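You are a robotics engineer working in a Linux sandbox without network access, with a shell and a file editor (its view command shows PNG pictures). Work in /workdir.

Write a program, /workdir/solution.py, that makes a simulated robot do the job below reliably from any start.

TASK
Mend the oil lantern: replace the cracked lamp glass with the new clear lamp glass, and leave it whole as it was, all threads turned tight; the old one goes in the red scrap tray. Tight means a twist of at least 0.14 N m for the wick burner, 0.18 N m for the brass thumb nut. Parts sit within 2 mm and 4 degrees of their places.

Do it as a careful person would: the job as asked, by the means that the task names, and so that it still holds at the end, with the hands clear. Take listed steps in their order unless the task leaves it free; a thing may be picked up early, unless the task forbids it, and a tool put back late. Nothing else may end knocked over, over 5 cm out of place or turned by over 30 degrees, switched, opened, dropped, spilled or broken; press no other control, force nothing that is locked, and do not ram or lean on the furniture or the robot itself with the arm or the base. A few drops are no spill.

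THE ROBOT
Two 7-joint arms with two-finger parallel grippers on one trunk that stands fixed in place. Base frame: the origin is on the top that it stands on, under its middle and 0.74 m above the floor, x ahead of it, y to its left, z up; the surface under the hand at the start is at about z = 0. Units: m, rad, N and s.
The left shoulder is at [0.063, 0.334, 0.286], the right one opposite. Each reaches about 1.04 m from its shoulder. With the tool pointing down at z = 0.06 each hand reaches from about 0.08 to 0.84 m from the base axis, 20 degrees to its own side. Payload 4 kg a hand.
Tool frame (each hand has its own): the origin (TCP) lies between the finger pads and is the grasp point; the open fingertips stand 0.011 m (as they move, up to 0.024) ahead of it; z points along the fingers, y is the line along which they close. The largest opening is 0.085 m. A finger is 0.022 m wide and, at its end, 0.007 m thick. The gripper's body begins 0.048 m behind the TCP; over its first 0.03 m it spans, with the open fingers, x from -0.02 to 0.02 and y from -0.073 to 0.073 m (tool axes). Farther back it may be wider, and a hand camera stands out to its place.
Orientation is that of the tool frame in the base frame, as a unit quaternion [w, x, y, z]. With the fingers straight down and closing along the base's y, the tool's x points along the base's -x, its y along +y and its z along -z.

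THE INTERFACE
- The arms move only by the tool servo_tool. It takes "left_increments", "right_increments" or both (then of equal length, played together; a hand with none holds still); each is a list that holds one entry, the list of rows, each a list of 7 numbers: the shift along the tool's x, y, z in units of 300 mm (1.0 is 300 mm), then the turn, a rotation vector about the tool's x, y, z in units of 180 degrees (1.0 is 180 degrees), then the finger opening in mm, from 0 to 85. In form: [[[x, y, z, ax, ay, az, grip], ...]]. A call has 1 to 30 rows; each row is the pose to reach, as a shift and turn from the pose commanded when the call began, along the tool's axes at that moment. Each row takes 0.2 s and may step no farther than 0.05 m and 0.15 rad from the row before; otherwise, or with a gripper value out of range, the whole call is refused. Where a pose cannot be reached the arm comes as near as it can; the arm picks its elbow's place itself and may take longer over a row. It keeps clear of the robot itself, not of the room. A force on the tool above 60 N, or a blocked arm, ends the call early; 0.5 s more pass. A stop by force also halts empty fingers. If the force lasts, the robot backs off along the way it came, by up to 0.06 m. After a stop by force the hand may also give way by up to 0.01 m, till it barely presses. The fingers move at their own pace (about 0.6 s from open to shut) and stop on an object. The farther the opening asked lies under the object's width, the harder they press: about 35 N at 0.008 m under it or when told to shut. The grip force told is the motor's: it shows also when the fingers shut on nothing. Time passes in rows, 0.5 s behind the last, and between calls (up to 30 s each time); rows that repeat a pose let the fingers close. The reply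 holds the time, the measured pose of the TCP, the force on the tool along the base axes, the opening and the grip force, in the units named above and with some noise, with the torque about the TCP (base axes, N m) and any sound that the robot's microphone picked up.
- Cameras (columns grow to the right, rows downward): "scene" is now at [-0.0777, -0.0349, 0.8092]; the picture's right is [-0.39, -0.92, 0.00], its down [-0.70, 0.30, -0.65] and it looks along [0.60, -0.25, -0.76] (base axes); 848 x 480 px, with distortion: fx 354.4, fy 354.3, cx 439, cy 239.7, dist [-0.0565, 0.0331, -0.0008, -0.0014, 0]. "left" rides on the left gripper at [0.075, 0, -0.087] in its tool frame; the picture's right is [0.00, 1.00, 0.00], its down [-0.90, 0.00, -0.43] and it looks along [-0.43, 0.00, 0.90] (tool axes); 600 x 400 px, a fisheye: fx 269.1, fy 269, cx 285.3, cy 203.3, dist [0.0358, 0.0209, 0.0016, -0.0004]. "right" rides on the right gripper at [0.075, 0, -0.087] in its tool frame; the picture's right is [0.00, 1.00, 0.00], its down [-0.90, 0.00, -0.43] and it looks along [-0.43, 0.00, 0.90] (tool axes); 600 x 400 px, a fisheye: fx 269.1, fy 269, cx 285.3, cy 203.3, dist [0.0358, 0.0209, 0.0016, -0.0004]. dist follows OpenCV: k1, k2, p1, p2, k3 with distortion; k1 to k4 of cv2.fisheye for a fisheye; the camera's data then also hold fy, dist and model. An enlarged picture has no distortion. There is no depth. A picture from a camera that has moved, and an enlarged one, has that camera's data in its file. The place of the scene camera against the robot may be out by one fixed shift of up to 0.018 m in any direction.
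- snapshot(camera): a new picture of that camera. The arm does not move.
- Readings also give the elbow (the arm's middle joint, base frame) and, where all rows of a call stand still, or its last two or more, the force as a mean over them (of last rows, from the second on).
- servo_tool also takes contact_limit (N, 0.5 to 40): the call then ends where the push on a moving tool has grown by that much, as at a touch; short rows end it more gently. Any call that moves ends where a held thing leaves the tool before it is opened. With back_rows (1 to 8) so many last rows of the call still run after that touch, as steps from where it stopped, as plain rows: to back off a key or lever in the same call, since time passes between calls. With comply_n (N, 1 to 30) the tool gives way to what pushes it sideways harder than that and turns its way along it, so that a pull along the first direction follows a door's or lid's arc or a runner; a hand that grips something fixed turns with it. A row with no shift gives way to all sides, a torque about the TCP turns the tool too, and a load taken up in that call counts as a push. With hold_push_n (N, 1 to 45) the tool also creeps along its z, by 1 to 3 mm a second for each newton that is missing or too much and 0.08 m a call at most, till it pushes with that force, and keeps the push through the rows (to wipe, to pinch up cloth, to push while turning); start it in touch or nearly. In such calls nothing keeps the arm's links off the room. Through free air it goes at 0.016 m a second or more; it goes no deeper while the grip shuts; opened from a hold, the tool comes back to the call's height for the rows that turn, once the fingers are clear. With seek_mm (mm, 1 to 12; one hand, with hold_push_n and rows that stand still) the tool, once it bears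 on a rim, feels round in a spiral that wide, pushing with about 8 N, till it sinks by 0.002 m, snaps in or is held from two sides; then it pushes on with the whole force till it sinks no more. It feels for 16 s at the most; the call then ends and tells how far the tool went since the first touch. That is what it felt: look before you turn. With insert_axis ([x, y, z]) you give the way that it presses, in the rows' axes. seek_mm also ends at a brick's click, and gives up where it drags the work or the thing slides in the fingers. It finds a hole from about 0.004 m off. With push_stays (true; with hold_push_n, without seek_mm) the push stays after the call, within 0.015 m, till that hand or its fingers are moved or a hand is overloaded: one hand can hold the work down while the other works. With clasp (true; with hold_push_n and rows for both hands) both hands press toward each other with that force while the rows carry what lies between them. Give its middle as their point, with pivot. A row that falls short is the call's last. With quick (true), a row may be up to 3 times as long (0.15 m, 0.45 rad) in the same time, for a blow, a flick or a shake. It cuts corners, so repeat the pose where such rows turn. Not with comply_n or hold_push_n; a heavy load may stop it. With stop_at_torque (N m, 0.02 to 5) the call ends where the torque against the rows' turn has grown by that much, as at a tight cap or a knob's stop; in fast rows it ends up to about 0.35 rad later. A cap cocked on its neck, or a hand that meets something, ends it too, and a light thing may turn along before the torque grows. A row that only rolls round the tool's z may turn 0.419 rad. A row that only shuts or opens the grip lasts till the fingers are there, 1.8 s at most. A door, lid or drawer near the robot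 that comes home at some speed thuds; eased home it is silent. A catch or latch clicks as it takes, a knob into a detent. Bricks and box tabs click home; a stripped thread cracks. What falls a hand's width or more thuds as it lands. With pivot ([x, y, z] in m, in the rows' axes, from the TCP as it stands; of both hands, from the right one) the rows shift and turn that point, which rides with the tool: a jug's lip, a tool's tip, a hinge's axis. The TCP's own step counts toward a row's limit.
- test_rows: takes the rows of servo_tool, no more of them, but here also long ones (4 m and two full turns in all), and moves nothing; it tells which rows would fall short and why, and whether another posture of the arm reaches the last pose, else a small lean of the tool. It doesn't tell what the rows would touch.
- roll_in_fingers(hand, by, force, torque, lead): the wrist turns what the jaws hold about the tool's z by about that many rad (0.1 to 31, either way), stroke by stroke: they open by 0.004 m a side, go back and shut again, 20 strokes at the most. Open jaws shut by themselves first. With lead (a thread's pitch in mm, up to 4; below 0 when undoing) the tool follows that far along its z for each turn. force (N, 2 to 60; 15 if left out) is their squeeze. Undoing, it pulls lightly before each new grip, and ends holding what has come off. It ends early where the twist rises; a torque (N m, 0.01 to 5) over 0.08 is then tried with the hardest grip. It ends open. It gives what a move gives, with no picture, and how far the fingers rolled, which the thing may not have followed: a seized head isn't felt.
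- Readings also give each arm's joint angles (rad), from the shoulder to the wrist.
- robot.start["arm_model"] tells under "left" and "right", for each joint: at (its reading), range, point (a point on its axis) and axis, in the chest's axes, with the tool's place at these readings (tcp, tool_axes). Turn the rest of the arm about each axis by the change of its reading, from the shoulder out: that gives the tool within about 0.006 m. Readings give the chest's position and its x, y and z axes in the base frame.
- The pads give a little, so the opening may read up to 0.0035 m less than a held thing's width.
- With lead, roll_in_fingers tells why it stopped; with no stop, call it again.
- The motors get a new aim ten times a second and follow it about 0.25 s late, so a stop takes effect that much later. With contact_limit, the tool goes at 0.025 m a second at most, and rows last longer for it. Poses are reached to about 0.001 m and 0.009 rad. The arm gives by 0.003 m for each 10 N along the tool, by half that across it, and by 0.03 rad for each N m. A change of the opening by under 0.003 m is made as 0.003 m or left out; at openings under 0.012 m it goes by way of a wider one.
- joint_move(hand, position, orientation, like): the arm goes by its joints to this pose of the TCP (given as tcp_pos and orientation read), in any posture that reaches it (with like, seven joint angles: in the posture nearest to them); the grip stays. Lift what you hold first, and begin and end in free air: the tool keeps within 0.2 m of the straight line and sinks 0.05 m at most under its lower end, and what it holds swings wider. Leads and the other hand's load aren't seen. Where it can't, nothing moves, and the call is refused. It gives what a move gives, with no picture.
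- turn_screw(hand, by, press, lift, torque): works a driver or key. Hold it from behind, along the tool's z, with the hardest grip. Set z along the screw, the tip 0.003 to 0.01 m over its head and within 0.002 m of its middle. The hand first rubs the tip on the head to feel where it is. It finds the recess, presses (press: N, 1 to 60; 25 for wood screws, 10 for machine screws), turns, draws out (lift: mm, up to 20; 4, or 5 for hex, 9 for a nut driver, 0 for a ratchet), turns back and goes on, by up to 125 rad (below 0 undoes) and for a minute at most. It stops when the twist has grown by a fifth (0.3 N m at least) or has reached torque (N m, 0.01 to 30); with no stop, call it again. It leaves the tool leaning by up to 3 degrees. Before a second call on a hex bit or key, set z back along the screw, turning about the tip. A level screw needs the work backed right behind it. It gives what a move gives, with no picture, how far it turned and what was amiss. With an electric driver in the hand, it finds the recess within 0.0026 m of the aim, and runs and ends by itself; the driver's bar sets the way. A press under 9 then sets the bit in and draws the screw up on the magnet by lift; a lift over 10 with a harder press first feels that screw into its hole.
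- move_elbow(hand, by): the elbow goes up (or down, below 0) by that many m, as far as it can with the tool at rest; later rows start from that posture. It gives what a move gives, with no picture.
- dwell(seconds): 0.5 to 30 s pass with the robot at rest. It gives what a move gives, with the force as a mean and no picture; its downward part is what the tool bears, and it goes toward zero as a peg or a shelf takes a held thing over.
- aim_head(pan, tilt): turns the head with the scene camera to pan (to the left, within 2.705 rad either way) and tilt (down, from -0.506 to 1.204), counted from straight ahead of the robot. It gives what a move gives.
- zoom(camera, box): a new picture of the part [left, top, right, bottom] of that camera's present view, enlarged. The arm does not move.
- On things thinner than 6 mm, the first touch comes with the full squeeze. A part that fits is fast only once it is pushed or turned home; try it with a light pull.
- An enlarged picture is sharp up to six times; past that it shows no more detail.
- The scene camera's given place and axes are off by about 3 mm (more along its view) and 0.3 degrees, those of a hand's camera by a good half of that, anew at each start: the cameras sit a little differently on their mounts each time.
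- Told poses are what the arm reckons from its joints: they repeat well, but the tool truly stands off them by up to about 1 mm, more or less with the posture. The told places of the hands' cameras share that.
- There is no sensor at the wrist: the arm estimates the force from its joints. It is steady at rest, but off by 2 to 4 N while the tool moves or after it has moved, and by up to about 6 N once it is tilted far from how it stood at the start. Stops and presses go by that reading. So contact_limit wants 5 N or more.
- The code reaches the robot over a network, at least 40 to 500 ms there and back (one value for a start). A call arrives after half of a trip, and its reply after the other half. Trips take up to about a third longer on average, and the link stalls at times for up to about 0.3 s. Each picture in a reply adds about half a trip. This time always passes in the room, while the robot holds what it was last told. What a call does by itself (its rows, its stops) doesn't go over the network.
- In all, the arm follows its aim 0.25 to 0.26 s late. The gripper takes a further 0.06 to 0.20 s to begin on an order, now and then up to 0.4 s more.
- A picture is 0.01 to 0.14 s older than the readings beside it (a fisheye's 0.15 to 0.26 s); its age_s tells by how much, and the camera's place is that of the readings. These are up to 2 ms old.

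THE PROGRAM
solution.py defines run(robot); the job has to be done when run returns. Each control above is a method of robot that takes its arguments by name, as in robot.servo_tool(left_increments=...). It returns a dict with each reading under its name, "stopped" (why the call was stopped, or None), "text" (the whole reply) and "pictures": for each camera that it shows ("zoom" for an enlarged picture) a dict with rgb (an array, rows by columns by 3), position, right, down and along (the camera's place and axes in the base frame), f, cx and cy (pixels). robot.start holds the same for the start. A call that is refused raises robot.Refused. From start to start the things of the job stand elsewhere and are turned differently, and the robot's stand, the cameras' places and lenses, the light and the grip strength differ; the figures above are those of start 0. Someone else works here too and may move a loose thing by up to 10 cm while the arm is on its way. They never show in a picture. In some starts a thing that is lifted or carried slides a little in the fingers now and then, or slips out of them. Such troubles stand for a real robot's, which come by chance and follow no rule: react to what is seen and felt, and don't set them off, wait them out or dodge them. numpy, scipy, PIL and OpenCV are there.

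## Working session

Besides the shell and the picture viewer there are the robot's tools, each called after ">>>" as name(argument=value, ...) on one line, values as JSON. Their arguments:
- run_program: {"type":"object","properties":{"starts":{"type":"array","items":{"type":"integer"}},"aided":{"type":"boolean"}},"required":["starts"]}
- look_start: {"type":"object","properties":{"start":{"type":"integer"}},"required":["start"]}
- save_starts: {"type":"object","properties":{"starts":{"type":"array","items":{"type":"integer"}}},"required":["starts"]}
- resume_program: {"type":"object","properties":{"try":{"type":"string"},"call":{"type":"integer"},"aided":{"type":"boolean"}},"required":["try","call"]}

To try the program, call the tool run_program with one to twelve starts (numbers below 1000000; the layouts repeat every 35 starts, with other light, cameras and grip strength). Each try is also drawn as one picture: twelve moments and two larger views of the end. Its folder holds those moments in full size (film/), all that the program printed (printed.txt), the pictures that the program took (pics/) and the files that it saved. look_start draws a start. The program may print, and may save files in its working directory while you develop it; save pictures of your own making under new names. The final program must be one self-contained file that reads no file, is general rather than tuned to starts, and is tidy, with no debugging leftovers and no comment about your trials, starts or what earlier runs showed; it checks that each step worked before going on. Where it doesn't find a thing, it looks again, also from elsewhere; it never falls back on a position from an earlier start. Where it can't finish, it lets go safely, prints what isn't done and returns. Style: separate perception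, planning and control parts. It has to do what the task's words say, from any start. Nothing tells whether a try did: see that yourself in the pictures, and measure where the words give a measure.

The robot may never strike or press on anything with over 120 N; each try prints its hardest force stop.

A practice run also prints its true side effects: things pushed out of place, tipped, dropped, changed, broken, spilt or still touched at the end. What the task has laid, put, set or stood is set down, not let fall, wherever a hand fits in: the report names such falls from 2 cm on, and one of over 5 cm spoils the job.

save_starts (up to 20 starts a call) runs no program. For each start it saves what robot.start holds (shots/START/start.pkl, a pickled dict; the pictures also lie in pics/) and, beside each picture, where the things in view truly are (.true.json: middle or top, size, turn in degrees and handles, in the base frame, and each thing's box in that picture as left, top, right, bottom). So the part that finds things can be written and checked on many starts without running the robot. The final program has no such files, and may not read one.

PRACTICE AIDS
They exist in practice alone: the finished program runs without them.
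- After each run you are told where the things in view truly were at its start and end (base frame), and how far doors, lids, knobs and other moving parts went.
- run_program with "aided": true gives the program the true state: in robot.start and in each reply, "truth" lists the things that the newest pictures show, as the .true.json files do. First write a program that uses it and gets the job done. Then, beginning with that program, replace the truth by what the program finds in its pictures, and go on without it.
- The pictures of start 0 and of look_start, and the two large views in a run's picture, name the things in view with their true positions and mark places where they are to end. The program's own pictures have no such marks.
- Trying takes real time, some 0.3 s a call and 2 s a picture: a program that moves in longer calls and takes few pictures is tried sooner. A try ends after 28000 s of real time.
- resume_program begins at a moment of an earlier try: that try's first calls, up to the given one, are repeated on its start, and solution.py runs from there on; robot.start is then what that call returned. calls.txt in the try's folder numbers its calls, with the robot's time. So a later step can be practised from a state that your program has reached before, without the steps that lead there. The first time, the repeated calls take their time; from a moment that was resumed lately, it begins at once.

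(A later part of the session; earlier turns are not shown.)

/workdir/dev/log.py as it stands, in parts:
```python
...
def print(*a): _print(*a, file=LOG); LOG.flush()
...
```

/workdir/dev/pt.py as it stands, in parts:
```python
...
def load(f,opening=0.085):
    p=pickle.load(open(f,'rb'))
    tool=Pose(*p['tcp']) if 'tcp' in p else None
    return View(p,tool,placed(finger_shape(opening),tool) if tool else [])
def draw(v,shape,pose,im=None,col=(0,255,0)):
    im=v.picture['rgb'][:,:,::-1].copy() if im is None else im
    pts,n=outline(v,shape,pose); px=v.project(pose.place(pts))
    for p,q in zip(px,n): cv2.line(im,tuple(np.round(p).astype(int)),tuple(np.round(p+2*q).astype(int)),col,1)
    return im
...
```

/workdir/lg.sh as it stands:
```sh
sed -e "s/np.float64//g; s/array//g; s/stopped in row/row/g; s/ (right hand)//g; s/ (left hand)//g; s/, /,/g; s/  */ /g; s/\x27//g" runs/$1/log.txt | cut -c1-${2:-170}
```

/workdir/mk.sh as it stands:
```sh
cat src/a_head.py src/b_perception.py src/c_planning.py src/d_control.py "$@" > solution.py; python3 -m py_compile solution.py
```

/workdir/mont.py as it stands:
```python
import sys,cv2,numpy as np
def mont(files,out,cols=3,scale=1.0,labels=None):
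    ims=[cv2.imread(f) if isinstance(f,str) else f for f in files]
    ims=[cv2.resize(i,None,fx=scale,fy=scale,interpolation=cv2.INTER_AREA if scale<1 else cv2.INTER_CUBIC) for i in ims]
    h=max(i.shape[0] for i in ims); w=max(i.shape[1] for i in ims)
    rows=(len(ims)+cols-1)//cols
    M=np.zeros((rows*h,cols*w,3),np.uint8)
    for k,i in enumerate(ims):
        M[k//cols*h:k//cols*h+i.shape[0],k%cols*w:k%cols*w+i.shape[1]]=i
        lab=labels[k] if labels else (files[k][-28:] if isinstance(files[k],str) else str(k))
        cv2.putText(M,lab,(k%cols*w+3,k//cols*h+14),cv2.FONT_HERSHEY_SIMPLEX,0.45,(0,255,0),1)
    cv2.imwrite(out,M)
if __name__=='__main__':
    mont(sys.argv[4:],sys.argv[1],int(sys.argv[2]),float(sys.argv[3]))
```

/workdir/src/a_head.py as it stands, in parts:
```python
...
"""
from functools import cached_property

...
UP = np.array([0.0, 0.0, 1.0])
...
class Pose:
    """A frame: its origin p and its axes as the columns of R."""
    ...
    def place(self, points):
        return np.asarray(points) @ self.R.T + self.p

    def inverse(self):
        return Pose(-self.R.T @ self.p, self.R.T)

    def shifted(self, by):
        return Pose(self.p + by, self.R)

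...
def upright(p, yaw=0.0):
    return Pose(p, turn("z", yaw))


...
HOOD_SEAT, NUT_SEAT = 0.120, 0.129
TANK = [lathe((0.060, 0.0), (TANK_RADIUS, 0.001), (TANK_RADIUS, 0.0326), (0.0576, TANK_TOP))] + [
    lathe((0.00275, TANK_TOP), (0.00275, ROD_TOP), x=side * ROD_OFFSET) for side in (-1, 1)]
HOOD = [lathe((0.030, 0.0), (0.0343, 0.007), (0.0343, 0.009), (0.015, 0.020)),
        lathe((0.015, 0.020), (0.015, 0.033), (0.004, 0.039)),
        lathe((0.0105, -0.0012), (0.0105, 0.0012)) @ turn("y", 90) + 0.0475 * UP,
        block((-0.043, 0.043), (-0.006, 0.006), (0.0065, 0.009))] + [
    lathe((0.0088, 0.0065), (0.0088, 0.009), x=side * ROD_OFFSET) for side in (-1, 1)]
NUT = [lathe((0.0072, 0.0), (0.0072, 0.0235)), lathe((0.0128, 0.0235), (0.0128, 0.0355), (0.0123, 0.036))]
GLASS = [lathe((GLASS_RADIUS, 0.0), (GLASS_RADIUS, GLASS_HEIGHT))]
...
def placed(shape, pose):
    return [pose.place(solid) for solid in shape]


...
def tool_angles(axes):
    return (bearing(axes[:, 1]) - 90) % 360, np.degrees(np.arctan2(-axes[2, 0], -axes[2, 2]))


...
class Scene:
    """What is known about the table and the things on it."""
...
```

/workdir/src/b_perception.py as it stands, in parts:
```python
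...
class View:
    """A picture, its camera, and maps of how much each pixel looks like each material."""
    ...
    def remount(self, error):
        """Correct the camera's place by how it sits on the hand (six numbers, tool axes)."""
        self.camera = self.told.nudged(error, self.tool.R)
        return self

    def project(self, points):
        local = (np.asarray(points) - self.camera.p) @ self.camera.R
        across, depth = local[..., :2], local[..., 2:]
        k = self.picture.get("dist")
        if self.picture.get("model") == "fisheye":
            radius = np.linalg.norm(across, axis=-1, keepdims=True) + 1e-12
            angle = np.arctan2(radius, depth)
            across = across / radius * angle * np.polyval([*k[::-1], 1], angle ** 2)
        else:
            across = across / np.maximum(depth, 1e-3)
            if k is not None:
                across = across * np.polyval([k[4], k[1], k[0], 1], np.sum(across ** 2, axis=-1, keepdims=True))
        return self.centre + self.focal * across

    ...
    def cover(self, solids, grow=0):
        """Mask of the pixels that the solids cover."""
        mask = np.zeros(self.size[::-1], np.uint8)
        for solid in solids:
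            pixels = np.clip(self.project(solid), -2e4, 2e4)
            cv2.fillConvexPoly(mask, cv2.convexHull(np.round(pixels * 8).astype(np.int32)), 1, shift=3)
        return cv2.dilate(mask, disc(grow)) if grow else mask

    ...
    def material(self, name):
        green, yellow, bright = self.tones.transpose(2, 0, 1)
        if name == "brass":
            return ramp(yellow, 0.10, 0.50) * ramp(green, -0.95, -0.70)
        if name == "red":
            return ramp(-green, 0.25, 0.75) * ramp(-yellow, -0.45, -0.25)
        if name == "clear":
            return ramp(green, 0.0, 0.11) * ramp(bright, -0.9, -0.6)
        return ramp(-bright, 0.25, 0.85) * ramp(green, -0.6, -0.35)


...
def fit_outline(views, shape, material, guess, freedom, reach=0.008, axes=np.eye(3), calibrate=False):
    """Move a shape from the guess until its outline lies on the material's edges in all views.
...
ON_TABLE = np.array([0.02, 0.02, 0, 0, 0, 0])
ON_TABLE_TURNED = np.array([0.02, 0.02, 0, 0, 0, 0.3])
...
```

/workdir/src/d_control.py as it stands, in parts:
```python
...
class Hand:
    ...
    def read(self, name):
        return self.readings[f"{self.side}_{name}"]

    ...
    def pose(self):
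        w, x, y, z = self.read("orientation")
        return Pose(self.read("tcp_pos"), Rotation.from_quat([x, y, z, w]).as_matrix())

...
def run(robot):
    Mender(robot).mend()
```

```bash
cd /workdir && python3 - <<'E'
import pickle,glob,numpy as np
np.set_printoptions(precision=1,suppress=True,linewidth=200)
for r in ('014_start11','014_start7','014_start6'):
    fs=sorted(glob.glob(f'runs/{r}/v*.pkl'))
    for f in fs:
        p=pickle.load(open(f,'rb'));t=p['truth']
        if len(p['fingers'])>3:
            tank=[(x['centre'][:2],x['yaw'],x['tilt']) for x in t if 'tank' in x['name'] and 'centre' in x]
            print(r[4:],f[-7:-4],'R',p['tcp'][0]*1000,'Ltip',p['fingers'][4][:4].mean(0)*1000,tank)
E
sed -n 215,235p runs/014_start11/calls.txt
```

```text
start11 022 R [ 567.4 -320.9  270.8] Ltip [ 624.  -268.7   44.9] [([0.594, -0.297], 135.0, 0)]
start11 051 R [ 568.5 -323.2  269.5] Ltip [ 625.1 -270.7   44.8] [([0.594, -0.299], 135.0, 0)]
start11 080 R [ 568.9 -324.5  270. ] Ltip [ 625.6 -271.1   44.7] [([0.594, -0.299], 135.0, 0)]
start11 099 R [ 572.6 -320.   380.3] Ltip [ 625.7 -271.2   44.7] [([0.594, -0.299], 135.0, 0)]
start11 101 R [ 568.8 -323.8  270. ] Ltip [ 625.7 -271.2   44.7] [([0.594, -0.299], 135.0, 0)]
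start11 118 R [ 568.9 -323.1  270.3] Ltip [ 625.9 -271.3   44.8] [([0.594, -0.299], 135.0, 0)]
start11 124 R [ 593.6 -299.4  169.9] Ltip [ 625.8 -271.3   44.8] [([0.594, -0.299], 135.0, 0)]
start11 202 R [ 567.1 -323.3  270.5] Ltip [ 623.8 -270.7   45.1] [([0.594, -0.299], 135.0, 0)]
start11 217 R [ 629.2 -332.1  182.5] Ltip [ 624.  -270.9   45.1] [([0.595, -0.299], 135.0, 0)]
start11 232 R [ 627.6 -340.4  165.3] Ltip [ 623.6 -277.4   45. ] [([0.593, -0.304], 134.0, 0)]
start11 235 R [ 627.3 -341.5  163.5] Ltip [ 623.8 -277.6   44.9] [([0.593, -0.304], 134.0, 0)]
start11 238 R [ 626.  -343.6  162. ] Ltip [ 623.9 -277.9   45. ] [([0.593, -0.305], 134.0, 0)]
start11 241 R [ 627.  -342.8  162.5] Ltip [ 623.7 -278.6   45.1] [([0.593, -0.305], 134.0, 0)]
start11 244 R [ 628.4 -342.7  163. ] Ltip [ 623.6 -278.8   45. ] [([0.593, -0.306], 135.0, 0)]
start11 260 R [ 569.  -323.2  270.7] Ltip [ 623.7 -278.8   45. ] [([0.594, -0.306], 135.0, 0)]
start11 276 R [ 557.5 -272.8  181.2] Ltip [ 623.9 -278.7   45. ] [([0.594, -0.306], 135.0, 0)]
start11 291 R [ 557.3 -272.7  163. ] Ltip [ 623.9 -278.6   45. ] [([0.594, -0.306], 135.0, 0)]
start11 294 R [ 557.1 -272.6  162.6] Ltip [ 623.9 -278.6   45. ] [([0.594, -0.306], 135.0, 0)]
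start11 297 R [ 556.8 -273.   161.6] Ltip [ 623.9 -278.6   45. ] [([0.594, -0.306], 135.0, 0)]
start11 301 R [ 557.1 -272.7  161.4] Ltip [ 624.  -278.6   45. ] [([0.594, -0.306], 135.0, 0)]
start11 305 R [ 557.3 -272.4  161.5] Ltip [ 624.  -278.6   45. ] [([0.594, -0.306], 135.0, 0)]
start7 022 R [ 533.7 -287.5  270.2] Ltip [ 588.3 -234.4   44.2] [([0.559, -0.262], 135.0, 0)]
start7 050 R [ 533.9 -286.4  269.6] Ltip [ 589.2 -235.5   44.6] [([0.559, -0.262], 135.0, 0)]
start7 077 R [ 534.5 -289.2  270.3] Ltip [ 588.9 -236.4   44.6] [([0.558, -0.263], 135.0, 0)]
start7 096 R [ 536.6 -284.   380.3] Ltip [ 589.1 -236.4   44.6] [([0.558, -0.263], 135.0, 0)]
start7 098 R [ 533.6 -287.6  270.2] Ltip [ 589.1 -236.4   44.6] [([0.558, -0.263], 135.0, 0)]
start7 116 R [ 533.3 -287.9  270.1] Ltip [ 589.2 -236.5   44.6] [([0.558, -0.263], 135.0, 0)]
start7 120 R [ 558.6 -263.   170.5] Ltip [ 589.2 -236.5   44.6] [([0.558, -0.263], 135.0, 0)]
start7 195 R [ 533.  -287.8  269.9] Ltip [ 589.5 -234.5   44.5] [([0.558, -0.263], 135.0, 0)]
start7 209 R [ 593.5 -297.5  181.8] Ltip [ 589.6 -234.7   44.5] [([0.558, -0.263], 135.0, 0)]
start7 222 R [ 593.2 -298.5  163.8] Ltip [ 590.3 -235.9   44.5] [([0.559, -0.263], 135.0, 0)]
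start7 225 R [ 592.9 -298.3  162.5] Ltip [ 590.3 -236.    44.5] [([0.559, -0.264], 135.0, 0)]
start7 228 R [ 592.9 -298.1  162. ] Ltip [ 590.4 -236.1   44.5] [([0.559, -0.264], 135.0, 0)]
start7 232 R [ 593.  -297.9  161.8] Ltip [ 590.5 -236.2   44.5] [([0.559, -0.264], 135.0, 0)]
start7 236 R [ 593.1 -297.6  161.9] Ltip [ 590.5 -236.4   44.5] [([0.559, -0.264], 135.0, 0)]
start7 251 R [ 533.3 -288.5  269.5] Ltip [ 590.6 -236.5   44.6] [([0.559, -0.264], 135.0, 0)]
start7 265 R [ 523.8 -230.7  181.9] Ltip [ 590.7 -236.5   44.6] [([0.559, -0.264], 135.0, 0)]
start7 272 R [ 523.7 -229.7  167.5] Ltip [ 590.7 -236.6   44.6] [([0.559, -0.264], 134.0, 0)]
start6 000 R [ 307.6 -342.5  418.9] Ltip [543.1 -79.8 310.6] [([0.559, -0.262], 135.0, 0)]
start6 022 R [ 534.  -284.1  270.8] Ltip [ 590.  -232.7   44. ] [([0.559, -0.262], 135.0, 0)]
start6 051 R [ 534.5 -287.7  269.9] Ltip [ 590.6 -235.    44. ] [([0.559, -0.263], 136.0, 0)]
start6 079 R [ 534.8 -289.1  269.5] Ltip [ 590.5 -235.5   43.9] [([0.558, -0.263], 135.0, 0)]
start6 100 R [ 536.9 -283.6  379.5] Ltip [ 590.7 -235.5   44.1] [([0.558, -0.263], 135.0, 0)]
start6 102 R [ 532.8 -286.9  270.2] Ltip [ 590.8 -235.5   44.1] [([0.558, -0.263], 135.0, 0)]
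start6 119 R [ 533.  -286.3  270.4] Ltip [ 590.7 -235.6   44.1] [([0.558, -0.263], 135.0, 0)]
start6 124 R [ 558.5 -262.8  169.5] Ltip [ 590.9 -235.6   44.1] [([0.558, -0.263], 135.0, 0)]
start6 201 R [ 532.8 -286.7  269.5] Ltip [ 589.  -235.    44.3] [([0.558, -0.263], 135.0, 0)]
start6 216 R [ 592.7 -296.5  181.3] Ltip [ 589.3 -235.3   44.3] [([0.558, -0.263], 135.0, 0)]
start6 219 R [ 603.7 -301.2  174.1] Ltip [ 589.8 -241.    44.8] [([0.562, -0.271], 140.0, 2)]
215 458.6 s servo_tool
216 459.6 s servo_tool
217 459.8 s zoom
218 461.7 s servo_tool
219 464.3 s servo_tool
220 466.0 s servo_tool
221 467.1 s servo_tool
222 468.2 s servo_tool
223 469.2 s servo_tool
224 477.5 s servo_tool
225 487.2 s servo_tool
226 496.3 s servo_tool
227 506.0 s servo_tool
228 516.5 s servo_tool
229 526.3 s servo_tool
230 536.0 s servo_tool
231 538.1 s servo_tool
232 538.3 s zoom
233 547.1 s servo_tool
234 549.1 s servo_tool
235 549.2 s zoom
```

```bash
cd /workdir && python3 - <<'E'
import pickle
st=pickle.load(open('shots/11/start.pkl','rb'))
for j in st['arm_model']['right']['joints'] if 'joints' in st['arm_model']['right'] else [st['arm_model']['right']]: print(j)
E
grep -n "class Kin" -A42 dev/lib.py; grep TEST runs/014_start11/log.txt | cut -c1-250 | head -5
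```

```text
{'at': [-0.00332, 0.10472, 0.49428, 1.5214, -0.04922, 1.52786, -2.64505], 'range': [[-3.05433, 3.05433], [-2.19911, 2.19911], [-3.05433, 3.05433], [0.03491, 2.53073], [-3.05433, 3.05433], [-2.04204, 2.04204], [-3.05433, 3.05433]], 'point': [[0.06, -0.33, -0.1283], [0.06, -0.3354, 0.0], [0.0819, -0.3418, 0.2093], [0.107, -0.3363, 0.4182], [0.293, -0.43, 0.4089], [0.3861, -0.4804, 0.4044], [0.3862, -0.4803, 0.2369]], 'axis': [[0.0, 0.0, 1.0], [0.0032, 1.0, 0.0], [-0.1045, 0.0003, -0.9945], [0.4746, 0.8788, -0.0496], [-0.8781, 0.4766, 0.0428], [0.477, 0.8789, -0.0004], [0.0001, 0.0004, 1.0]], 'slides': [False, False, False, False, False, False, False], 'tcp': [0.3861, -0.4803, 0.0949], 'tool_axes': [[-1.0, 0.0007, 0.0001], [0.0007, 1.0, -0.0004], [-0.0001, -0.0004, -1.0]]}
96:class Kin:
97-    def __init__(s,start,side):
98-        m=start['arm_model'][side]
99-        s.at=np.array(m['at']); s.rng=np.array(m['range']); s.pt=np.array(m['point']); s.ax=np.array(m['axis'])
100-        s.ax/=np.linalg.norm(s.ax,axis=1)[:,None]
101-        s.tcp=np.array(m['tcp']); s.R0=np.array(m['tool_axes']).T
102-        s.cp=np.array(start['chest position']); s.cR=np.array(start['chest axes']).T
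103-    def chain(s,q):
104-        R=s.cR.copy(); t=s.cp.copy(); P=[];A=[]
105-        for i in range(7):
106-            P.append(R@s.pt[i]+t); A.append(R@s.ax[i])
107-            Ri=Rot.from_rotvec(s.ax[i]*(q[i]-s.at[i])).as_matrix()
108-            t=t+R@(s.pt[i]-Ri@s.pt[i]); R=R@Ri
109-        return R@s.tcp+t,R@s.R0,np.array(P),np.array(A)
110-    def ik(s,p,R,q0,margin=0.05,it=150):
111-        q=np.array(q0,float)
112-        for _ in range(it):
113-            t,Rt,P,A=s.chain(q)
114-            e=np.r_[p-t,0.3*Rot.from_matrix(R@Rt.T).as_rotvec()]
115-            if np.linalg.norm(e)<2e-4: return q
116-            J=np.vstack([np.cross(A,t-P).T,0.3*A.T])
117-            dq=J.T@np.linalg.solve(J@J.T+1e-4*np.eye(6),e)
118-            dq*=min(1,0.3/np.abs(dq).max())
119-            q=np.clip(q+dq,s.rng[:,0]+margin,s.rng[:,1]-margin)
120-        return None
121-
122-def pic_axes(pic): return np.array([pic['right'],pic['down'],pic['along']])
123-def project(pic,P):
124-    c=(np.atleast_2d(P)-pic['position'])@pic_axes(pic).T
125-    x,y=c[:,0]/c[:,2],c[:,1]/c[:,2]
126-    if 'dist' in pic:
127-        k=pic['dist']
128-        if pic['model']=='fisheye':
129-            r=np.hypot(c[:,0],c[:,1])+1e-12; th=np.arctan2(r,c[:,2]); t2=th*th
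130-            d=th*(1+t2*(k[0]+t2*(k[1]+t2*(k[2]+t2*k[3]))))
131-            x,y=d*c[:,0]/r,d*c[:,1]/r
132-        else:
133-            r2=x*x+y*y; g=1+r2*(k[0]+r2*(k[1]+r2*k[4]))
134-            x,y=x*g+2*k[2]*x*y+k[3]*(r2+2*x*x), y*g+k[2]*(r2+2*y*y)+2*k[3]*x*y
135-    return np.c_[pic['cx']+pic['f']*x,pic['cy']+pic.get('fy',pic['f'])*y]
136-def hand_cam(arm):
137-    c=dict(arm.robot.start['pictures'][arm.side]) if not hasattr(arm,'lens') else dict(arm.lens)
138-    R=arm.R; c['position']=arm.p+R@np.array([0.075,0,-0.087])
TEST every row is in reach ['stopped', 'text', 'every row is in reach', 'truth', 'pictures']
TEST every row is in reach ['stopped', 'text', 'every row is in reach', 'truth', 'pictures']
TEST every row is in reach ['stopped', 'text', 'every row is in reach', 'truth', 'pictures']
TEST every row is in reach ['stopped', 'text', 'every row is in reach', 'truth', 'pictures']
TEST every row is in reach ['stopped', 'text', 'every row is in reach', 'truth', 'pictures']
```

```bash
cd /workdir && cat > v/show.py <<'E'
import sys,pickle,cv2,numpy as np
sys.path.insert(0,'/workdir')
from mont import mont
fs=[]
for i,f in enumerate(sys.argv[3:]):
    p=pickle.load(open(f,'rb')); im=cv2.imdecode(p['rgb'],1)[:,:,::-1]; cv2.imwrite(f'/tmp/s{i}.png',im); fs.append(f'/tmp/s{i}.png')
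import subprocess; subprocess.run(['python3','/workdir/mont.py','/workdir/v/m.png',sys.argv[1],sys.argv[2],*fs])
E
ls runs/014_start11/v1[1-6]*.pkl | xargs -n1 basename | tr '\n' ' '; python3 v/show.py 3 0.62 runs/014_start11/v118.pkl runs/014_start11/v124.pkl runs/014_start6/v159.pkl runs/014_start11/v169.pkl runs/014_start6/v210.pkl runs/014_start6/v216.pkl; sh lg.sh 014_start17 200 | grep -v TEST | head
```

```text
v111.pkl v118.pkl v124.pkl v134.pkl v142.pkl v144.pkl v147.pkl v153.pkl v155.pkl v161.pkl v167.pkl v169.pkl  #12 t36.2 lantern [ 559.3 -261.8] 135.1 true ([0.559,-0.262],135.0,0) el 0.658
unscrew thumb nut
 #14 t40.1 survey clear glass [ 615.9 -158.9 45. ] err 1.1
Traceback (most recent call last):
 File "solution.py",line 1098,in run
 M = Mender(robot); M.mend()
 ~~~~~~^^
 File "solution.py",line 1029,in mend
 getattr(self,name.replace(" ","_"))(part)
 ~~~~~~~~~~~~~~~~~~~~~~~~~~~~~~~~~~~~~^^^^^^
```

View /workdir/v/m.png

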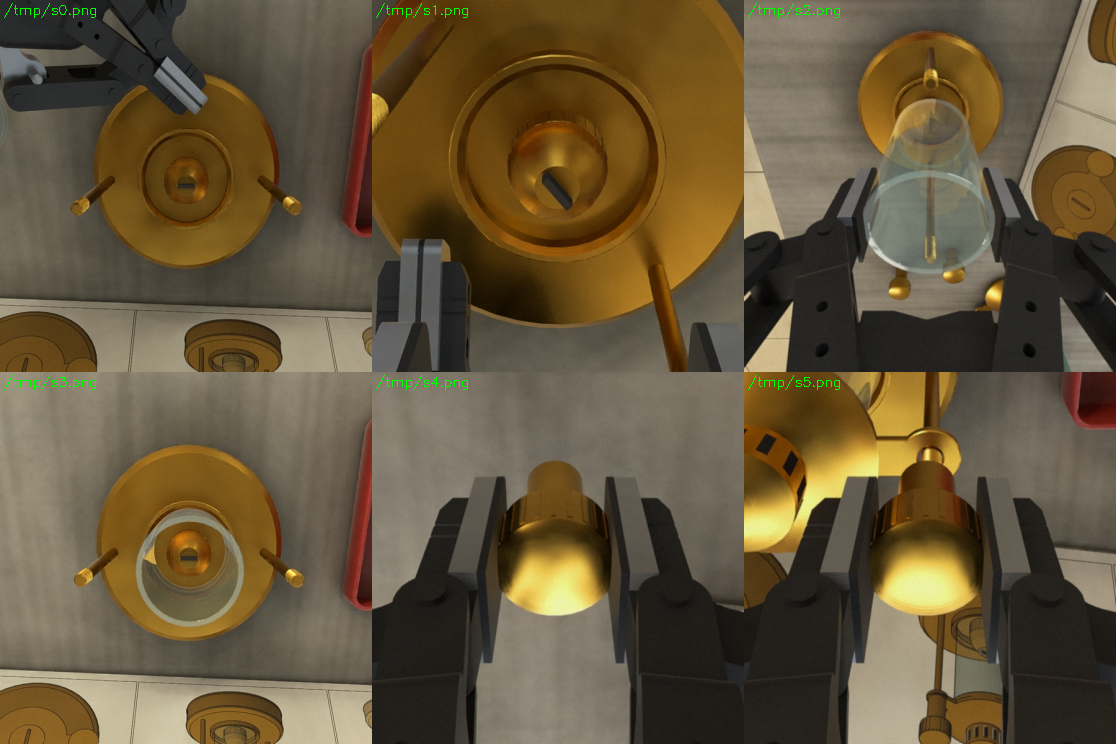

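```bash
cd /workdir && cat >> dev/pt.py <<'E'
def loadv(f):
    p=pickle.load(open(f,'rb')); p['rgb']=cv2.imdecode(p['rgb'],1)
    v=View(p,Pose(*p['tcp']),p['fingers']).remount(p['mount']); v.truth=p['truth']; return v
def tru(v,name,near=None):
    c=[t for t in v.truth if name in t['name'] and 'centre' in t]
    return min(c,key=lambda t:np.linalg.norm(np.array(t['centre'])-near)) if near is not None else c[0]
E
cat > t10.py <<'E'
exec(open('dev/pt.py').read())
import re
sc=Scene(); P={p.name:p for p in sc.parts}; N={'thumb nut':'nut','hood':'hood','cracked glass':'cracked','clear glass':'clear lamp'}
for r in ('014_start6','014_start7','014_start11'):
    for l in open(f'runs/{r}/log.txt'):
        m=re.match(r'\s+#(\d+) t\S+ inhand (.*) prior \[(.*?)\]',l)
        if not m: continue
        v=loadv(f'runs/{r}/v{int(m[1]):03d}.pkl'); part=P[m[2]]; mid=np.array(m[3].split(),float)/1000; tool=v.tool
        guess=upright(tool.place(mid)-part.height/2*UP,tool_angles(tool.R)[0]+90)
        t0=time.time()
        fr=[0.0007,0.0004,0.004,0,0.02,0.03*(part is sc.hood)]
        fits=[fit_outline([v],part.shape,part.material,guess.shifted(-d*UP),fr,0.003,tool.R) for d in (0,0.004,0.008,0.012)]
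        f=max(fits,key=lambda f:f.match); L=lambda p: tool.inverse().place(p)*1000
        t=tru(v,N[part.name],tool.p)
        print(r[9:],m[1],part.name[:7],'z%.0f'%(tool.p[2]*1e3),'d',(L(f.pose.place(part.height/2*UP))-mid*1000).round(1),'t%.1f'%f.pose.tilt,'m',np.array([x.match for x in fits]),'true',(L(np.array(t['centre']))-mid*1000).round(1))
print(time.time()-t0)
E
python3 t10.py | sed 's/  */ /g'
```

```text
6 44 thumb n z69 d [ 0.5 -0.3 2.3] t0.4 m [1. 1. 1. 1.] true [1. 0.6 0.2]
6 72 thumb n z69 d [ 0.4 -0.1 2.5] t0.4 m [0.9 0.9 0.9 0.9] true [-0.5 -0.8 0.1]
6 93 hood z78 d [ 0. -0.5 -0. ] t0.5 m [0.96 0.96 0.96 0.95] true [-1.4 0.7 -0.6]
6 112 cracked z121 d [ 0.4 -0.7 8.1] t0.3 m [0.5 0.64 0.6 0.59] true [ 0.8 -1. 4.7]
6 151 clear g z82 d [0. 0.2 0.5] t0.5 m [0.97 0.98 0.98 0.46] true [-1.2 -0.3 0. ]
6 153 clear g z112 d [-0.1 0.1 0.7] t0.6 m [0.96 0.96 0.79 0.74] true [-1.4 -0.6 0.3]
6 159 clear g z160 d [-0.1 -0.6 0.1] t0.0 m [0.19 0.19 0. 0.09] true [-1. 0.6 0.2]
6 175 hood z43 d [-0.1 -0.3 0.1] t0.7 m [0.94 0.94 0.94 0.94] true [-1.1 0.7 -0. ]
6 177 hood z73 d [-0.2 -0.7 0.4] t0.5 m [0.96 0.96 0.95 0.96] true [-1.3 0.5 0.8]
6 185 hood z191 d [ 0.3 -0.5 0.5] t0.3 m [0.7 0.7 0.7 0.23] true [-0.4 -0.7 0.3]
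6 208 thumb n z34 d [-0. -0.3 1.1] t0.2 m [1. 1. 1. 0.] true [-1.3 0.3 0. ]
6 210 thumb n z64 d [-0. -0.5 5.1] t0.3 m [1. 1. 1. 1.] true [-1.6 -0.9 4.8]
6 216 thumb n z181 d [-0. -0.4 5. ] t0.1 m [0.55 0.53 0.53 0.53] true [-1.1 -0.8 4.6]
7 43 thumb n z70 d [0.2 0.2 1.7] t0.3 m [1. 1. 1. 0.] true [-0.6 -0.8 0.6]
7 70 thumb n z69 d [0.1 0.4 1.2] t0.8 m [1. 1. 1. 0.] true [-0.1 0.1 0. ]
7 89 hood z78 d [0.1 0.1 0.4] t0.3 m [0.94 0.94 0.94 0.95] true [-1. -0.5 0.3]
7 109 cracked z121 d [-2.3 0.5 5.5] t1.2 m [0.53 0.53 0.54 0.54] true [-0.7 -0.3 -0.1]
7 147 clear g z82 d [0.2 0. 0.3] t0.4 m [0.86 0.86 0.52 0.51] true [-1. 0.2 0. ]
7 149 clear g z112 d [-0.1 -0. 0.2] t0.2 m [0.92 0.92 0.92 0.92] true [-0.3 -0.7 -0.2]
7 155 clear g z160 d [-0.6 0.4 0.7] t0.3 m [0.25 0.25 0.24 0.07] true [-1.2 0.7 0.8]
7 171 hood z43 d [ 0.1 -0.1 0.5] t0.5 m [0.95 0.95 0.95 0.95] true [-1.1 0.1 -0. ]
7 173 hood z73 d [0.4 0.3 0.5] t0.4 m [0.94 0.94 0.94 0.94] true [-0.6 0.1 0.2]
7 181 hood z191 d [ 0.2 -0.1 0.6] t0.3 m [0.71 0.71 0.71 0.7 ] true [-0.1 -0.5 0.1]
7 202 thumb n z33 d [-0. 0.2 0.4] t0.1 m [1. 1. 1. 0.] true [-1. -0.2 0. ]
7 204 thumb n z64 d [-0. 0.2 0.5] t0.3 m [1. 1. 1. 0.] true [-0.6 -0.1 0.4]
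7 209 thumb n z182 d [-0.1 0.2 1. ] t0.2 m [0.83 0.84 0.84 0.18] true [-0.4 0.1 0.4]
7 258 thumb n z34 d [-0.1 0.2 0.5] t0.1 m [1. 1. 1. 0.] true [-1.3 -0.1 -0. ]
7 260 thumb n z64 d [-0. -0.2 0.5] t0.3 m [1. 1. 1. 0.] true [-0.6 -0.3 -0.2]
7 265 thumb n z182 d [-0.2 0.2 0.5] t0.2 m [0.8 0.8 0.8 0. ] true [-0.9 -0.3 -0.2]
11 44 thumb n z69 d [ 0.7 -0.2 3. ] t0.0 m [1. 1. 1. 1.] true [ 2.1 -0.1 0. ]
11 73 thumb n z70 d [ 0.2 -0.2 2.4] t0.2 m [1. 1. 1. 1.] true [ 0. -0.3 1.5]
11 92 hood z78 d [ 0.1 -0.6 0.8] t0.3 m [0.95 0.95 0.95 0.95] true [-0.7 -0.4 0.9]
11 111 cracked z121 d [-0.7 0. 6.7] t0.0 m [0.63 0.61 0.64 0.62] true [ 1.1 -0.3 3.2]
11 153 clear g z82 d [ 0.2 -0.6 0.2] t0.2 m [1. 1. 0.68 0.55] true [ 0.5 -1.3 -0. ]
11 155 clear g z112 d [ 0.3 -0.5 -0.3] t0.5 m [1. 1. 1. 1.] true [ 0.5 -0.3 0.2]
11 161 clear g z160 d [ 0.1 -0.1 -0. ] t0.1 m [0.17 0.17 0.17 0. ] true [-0. -0.1 0.3]
11 178 hood z42 d [ 0.3 -0.1 0.3] t0.6 m [0.93 0.93 0.93 0.93] true [ 0. -0.1 -0. ]
11 180 hood z73 d [-0.3 -0.1 0.1] t0.6 m [0.97 0.96 0.96 0.97] true [-0.3 -0.4 0.6]
11 187 hood z190 d [ 0.5 -0.4 0.3] t0.4 m [0.68 0.69 0.69 0.68] true [ 0.9 -0.3 0.2]
11 209 thumb n z35 d [ 0.1 -0.2 1. ] t0.0 m [1. 1. 1. 0.] true [ 0.3 -0.6 -0. ]
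11 211 thumb n z65 d [-0. 0.1 0.6] t0.2 m [1. 1. 1. 0.] true [0.1 0.3 0.1]
11 217 thumb n z182 d [ 0.2 -0.4 0.5] t0.2 m [0.78 0.76 0.76 0. ] true [ 0.9 -0.2 -0.3]
11 269 thumb n z34 d [ 0.1 -0.1 0.6] t0.3 m [1. 1. 1. 0.] true [-0.5 -0. 0. ]
11 271 thumb n z64 d [0.1 0.2 0.7] t0.3 m [1. 1. 1. 0.] true [-0.5 -0.2 0.1]
11 276 thumb n z181 d [-0.2 -0.4 1.5] t0.3 m [0.76 0.76 0.76 0.73] true [ 0.4 -1. -0.3]
0.044172048568725586
```

```bash
cd /workdir && cat > t11.py <<'E'
exec(open('dev/pt.py').read())
sc=Scene()
def gaps(vs,nuts=(0,1),free=0):
    t=tru(vs[0],'tank'); g=upright([*t['centre'][:2],0],t['yaw'])
    shape=TANK+placed(HOOD,sc.hood.seat)+[s for i in nuts for s in placed(NUT,sc.nuts[i].seat)]
    L=fit_outline(vs,shape,'brass',g,ON_TABLE_TURNED); out=[]
    for i in nuts:
        n=sc.nuts[i]; fing=[v.fingers for v in vs]
        fs=[fit_outline(vs,NUT,'brass',(L.pose@n.seat).shifted(d*UP),[free,free,0.004,0,0,0],0.002) for d in (0,0.003,0.006)]
        f=max(fs,key=lambda f:f.match); out+=[(f.pose.p[2]-NUT_SEAT)*1000,f.match]
    return np.array(out),round(L.match,2)
for r in ('014_start6','014_start7','014_start11','014_start17','013_start2','013_start3'):
    fs=sorted(glob.glob(f'runs/{r}/v*.pkl'))
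    try: vs=[loadv(f) for f in fs[1:6]]
    except Exception as e: print(r,e); continue
    m=vs[4].picture['mount']
    for v in vs: v.remount(m)
    print(r,[round(tool_angles(v.tool.R)[0]) for v in vs[1:4]],'3v',*gaps(vs[1:4]),'free',gaps(vs[1:4],free=0.002)[0],'1v',[gaps([v])[0][::2] for v in vs[1:4]])
for r,k,n in (('014_start11',260,(0,)),('014_start11',324,(0,1)),('014_start7',251,(0,))):
    print(r,k,gaps([loadv(f'runs/{r}/v{k}.pkl')],n))
E
python3 t11.py | sed 's/  */ /g;s/array//g'
```

```text
014_start6 [305, 215, 125] 3v [ 0.04 0.59 -0.9 0.63] 0.96 free [-0.45 0.62 -1.76 0.62] 1v [([0.5 , 5.53]), ([-0.27, -0.77]), ([ 1.67, -0.72])]
014_start7 [305, 215, 125] 3v [-0.04 0.61 -0.36 0.61] 0.97 free [ 0.06 0.62 -0.98 0.61] 1v [([0.38, 1.79]), ([-0.88, -0.5 ]), ([-0.68, 0.11])]
014_start11 [305, 215, 125] 3v [ 0.51 0.66 -0.58 0.61] 0.97 free [ 0.27 0.65 -0.24 0.59] 1v [([0.9 , 0.72]), ([-0.23, -0.91]), ([ 1.83, -0.36])]
014_start17 [305, 215, 125] 3v [-0.16 0.64 -0.68 0.59] 0.98 free [-0.07 0.63 -1.08 0.61] 1v [([0.43, 2.46]), ([-0.49, -0.34]), ([-0.07, 0.02])]Traceback (most recent call last):
  File "/workdir/t11.py", line 16, in <module>
    m=vs[4].picture['mount']
      ~~^^^
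IndexError: list index out of range
```

```bash
cd /workdir && python3 - <<'E'
s=open('src/b_perception.py').read()
s=s.replace('''    def project(self, points):''','''    def without(self, solids):
        """The same view with what these solids cover left out."""
        view = copy(self)
        view.hidden = self.hidden | self.cover(solids, 2)
        return view

    def project(self, points):''',1)
open('src/b_perception.py','w').write(s)
s=open('src/a_head.py').read()
s=s.replace('from functools import cached_property','from copy import copy\nfrom functools import cached_property')
open('src/a_head.py','w').write(s)
s=open('t11.py').read()
s=s.replace("fs=[fit_outline(vs,NUT","ws=[v.without(placed(TANK+placed(HOOD,sc.hood.seat),L.pose)) for v in vs]\n        fs=[fit_outline(ws,NUT").replace(",'013_start2','013_start3'","")
open('t11.py','w').write(s)
E
python3 t11.py | sed 's/  */ /g;s/array//g'; python3 v/show.py 4 0.5 runs/014_start6/v005.pkl runs/014_start6/v007.pkl runs/014_start6/v009.pkl runs/014_start11/v324.pkl
```

```text
014_start6 [305, 215, 125] 3v [ 0.26 0.84 -0.55 0.95] 0.96 free [-0.06 0.94 -1.59 0.94] 1v [([0.72, 4.3 ]), ([-0.01, -0.56]), ([ 0.88, -0.44])]
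014_start7 [305, 215, 125] 3v [ 0.13 0.94 -0.03 0.92] 0.97 free [ 0.24 0.96 -0.69 0.92] 1v [([0.62, 1.83]), ([-0.77, -0.36]), ([-0.91, 0.28])]
014_start11 [305, 215, 125] 3v [ 0.83 0.96 -0.2 0.9 ] 0.97 free [0.71 0.97 0.08 0.9 ] 1v [([1.02, 0.76]), ([-0.02, -0.64]), ([ 1.55, -0.06])]
014_start17 [305, 215, 125] 3v [ 0.04 0.93 -0.31 0.93] 0.98 free [ 0.14 0.95 -0.93 0.94] 1v [([0.67, 2.48]), ([-0.44, -0.25]), ([-0.2 , 0.29])]
014_start11 260 (([-1.02, 0.93]), np.float64(0.94))
014_start11 324 (([-0. , 0.95, 2.76, 0.88]), np.float64(0.86))
014_start7 251 (([-2.04, 0.91]), np.float64(0.87))
```

View /workdir/v/m.png

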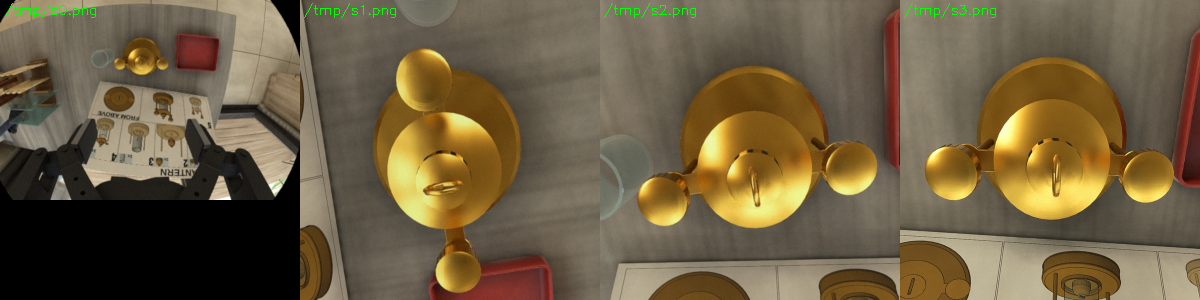

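```bash
cd /workdir && python3 - <<'E'
exec(open('dev/pt.py').read())
ims=[]
for f,box in (('014_start11/v111',None),('014_start6/v112',None),('014_start11/v134',1),('014_start7/v187',1)):
    v=loadv(f'runs/{f}.pkl'); im=v.picture['rgb'][:,:,::-1]; maps=[im]+[np.dstack([(v.material(m)*255).astype(np.uint8)]*3) for m in('dark','clear')]
    if box:
        c=v.project(np.array(tru(v,'cracked')['centre'])).astype(int); maps=[m[max(c[1]-60,0):c[1]+60,c[0]-60:c[0]+60] for m in maps]
    ims.append(np.vstack([cv2.resize(m,(260,260)) for m in maps]))
cv2.imwrite('v/m.png',np.hstack(ims))
E
```

```text
Traceback (most recent call last):
  File "<stdin>", line 7, in <module>
cv2.error: OpenCV(4.12.0) /io/opencv/modules/imgproc/src/resize.cpp:4208: error: (-215:Assertion failed) !ssize.empty() in function 'resize'
```

View /workdir/v/m.png

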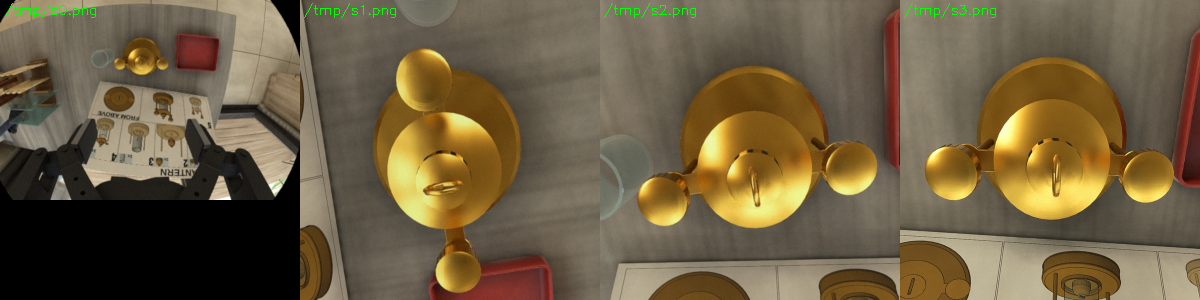

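```bash
cd /workdir && python3 - <<'E'
exec(open('dev/pt.py').read())
ims=[]
for f,box in (('014_start11/v111',None),('014_start6/v112',None),('014_start11/v193',1),('014_start7/v187',1)):
    v=loadv(f'runs/{f}.pkl'); im=v.picture['rgb'][:,:,::-1]; maps=[im]+[np.dstack([(v.material(m)*255).astype(np.uint8)]*3) for m in('dark','clear')]
    if box:
        c=v.project(np.array(tru(v,'cracked')['centre'])).astype(int); maps=[m[max(c[1]-60,0):c[1]+60,max(0,c[0]-60):c[0]+60] for m in maps]
    ims.append(np.vstack([cv2.resize(m,(260,260)) for m in maps]))
cv2.imwrite('v/m2.png',np.hstack(ims))
E
```

```text
(no output)
```

View /workdir/v/m2.png

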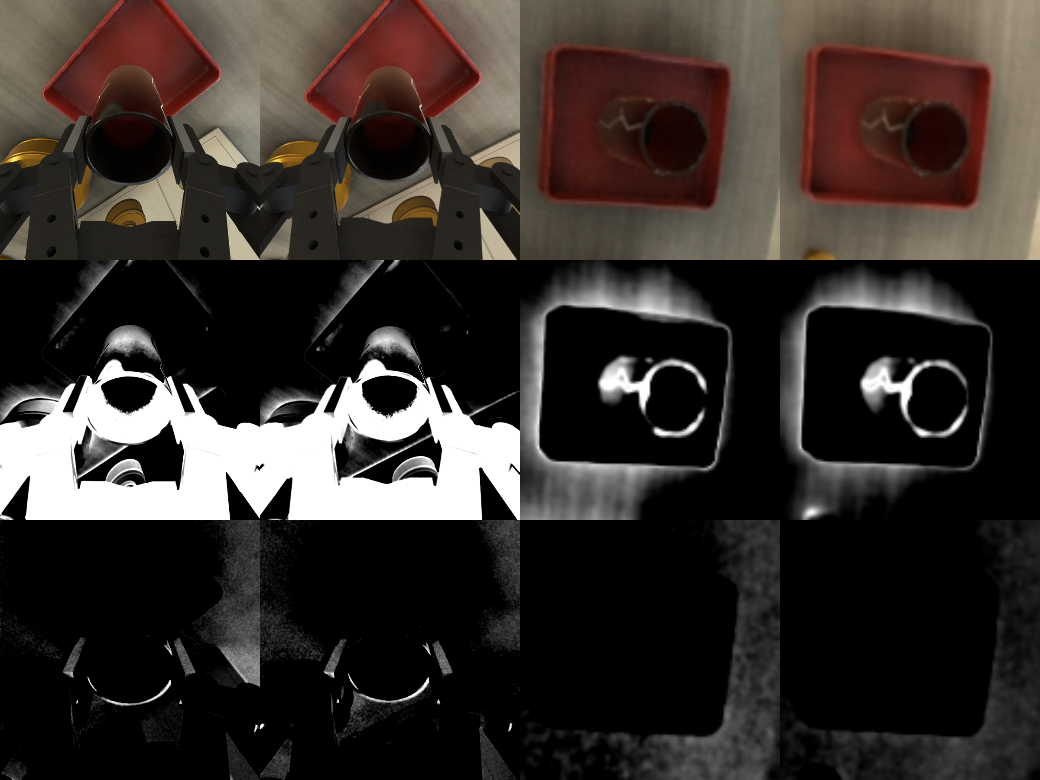

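```bash
cd /workdir && sed -i 's/        return ramp(-bright, 0.25, 0.85) \* ramp(green, -0.6, -0.35)/        return ramp(green - bright, 0.25, 0.85)/' src/b_perception.py && python3 - <<'E'
exec(open('dev/pt.py').read())
ims=[]
for f,box in (('014_start11/v111',None),('014_start6/v112',None),('014_start11/v193',1),('014_start7/v187',1),('014_start6/v191',1)):
    v=loadv(f'runs/{f}.pkl'); im=v.picture['rgb'][:,:,::-1]; t=tru(v,'cracked'); c0=np.array(t['centre'])
    if box:
        fit=fit_outline([v],GLASS,'dark',upright(c0-0.045*UP+[0.003,0,0]),ON_TABLE)
    else: fit=fit_outline([v],GLASS,'dark',upright(c0-0.045*UP),[0.0007,0.0004,0.004,0,0.02,0],0.003,v.tool.R)
    print(f,(fit.pose.place(0.045*UP)-c0)*1000,fit.match)
    maps=[draw(v,GLASS,fit.pose)]+[np.dstack([(v.material(m)*255).astype(np.uint8)]*3) for m in('dark',)]
    if box:
        c=v.project(c0).astype(int); maps=[m[max(c[1]-60,0):c[1]+60,max(0,c[0]-60):c[0]+60] for m in maps]
        empty=loadv(f'runs/{f[:-4]}v013.pkl' if 'start7' not in f else 'runs/014_start7/v013.pkl'); print('  empty',fit_outline([empty],GLASS,'dark',fit.pose,ON_TABLE).match)
    ims.append(np.vstack([cv2.resize(m,(220,220)) for m in maps]))
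cv2.imwrite('v/m2.png',np.hstack(ims))
E
```

```text
014_start11/v111 [-2.33  0.62 -3.17] 0.3157894736842105
014_start6/v112 [-3.02 -0.11 -5.54] 0.46496815286624205
014_start11/v193 [-1.99 -0.63  0.  ] 0.4479166666666667
  empty 0.0
014_start7/v187 [-1.07 -1.24  0.  ] 0.4375
  empty 0.0
014_start6/v191 [-0.19  0.31  0.  ] 0.5
  empty 0.0
```

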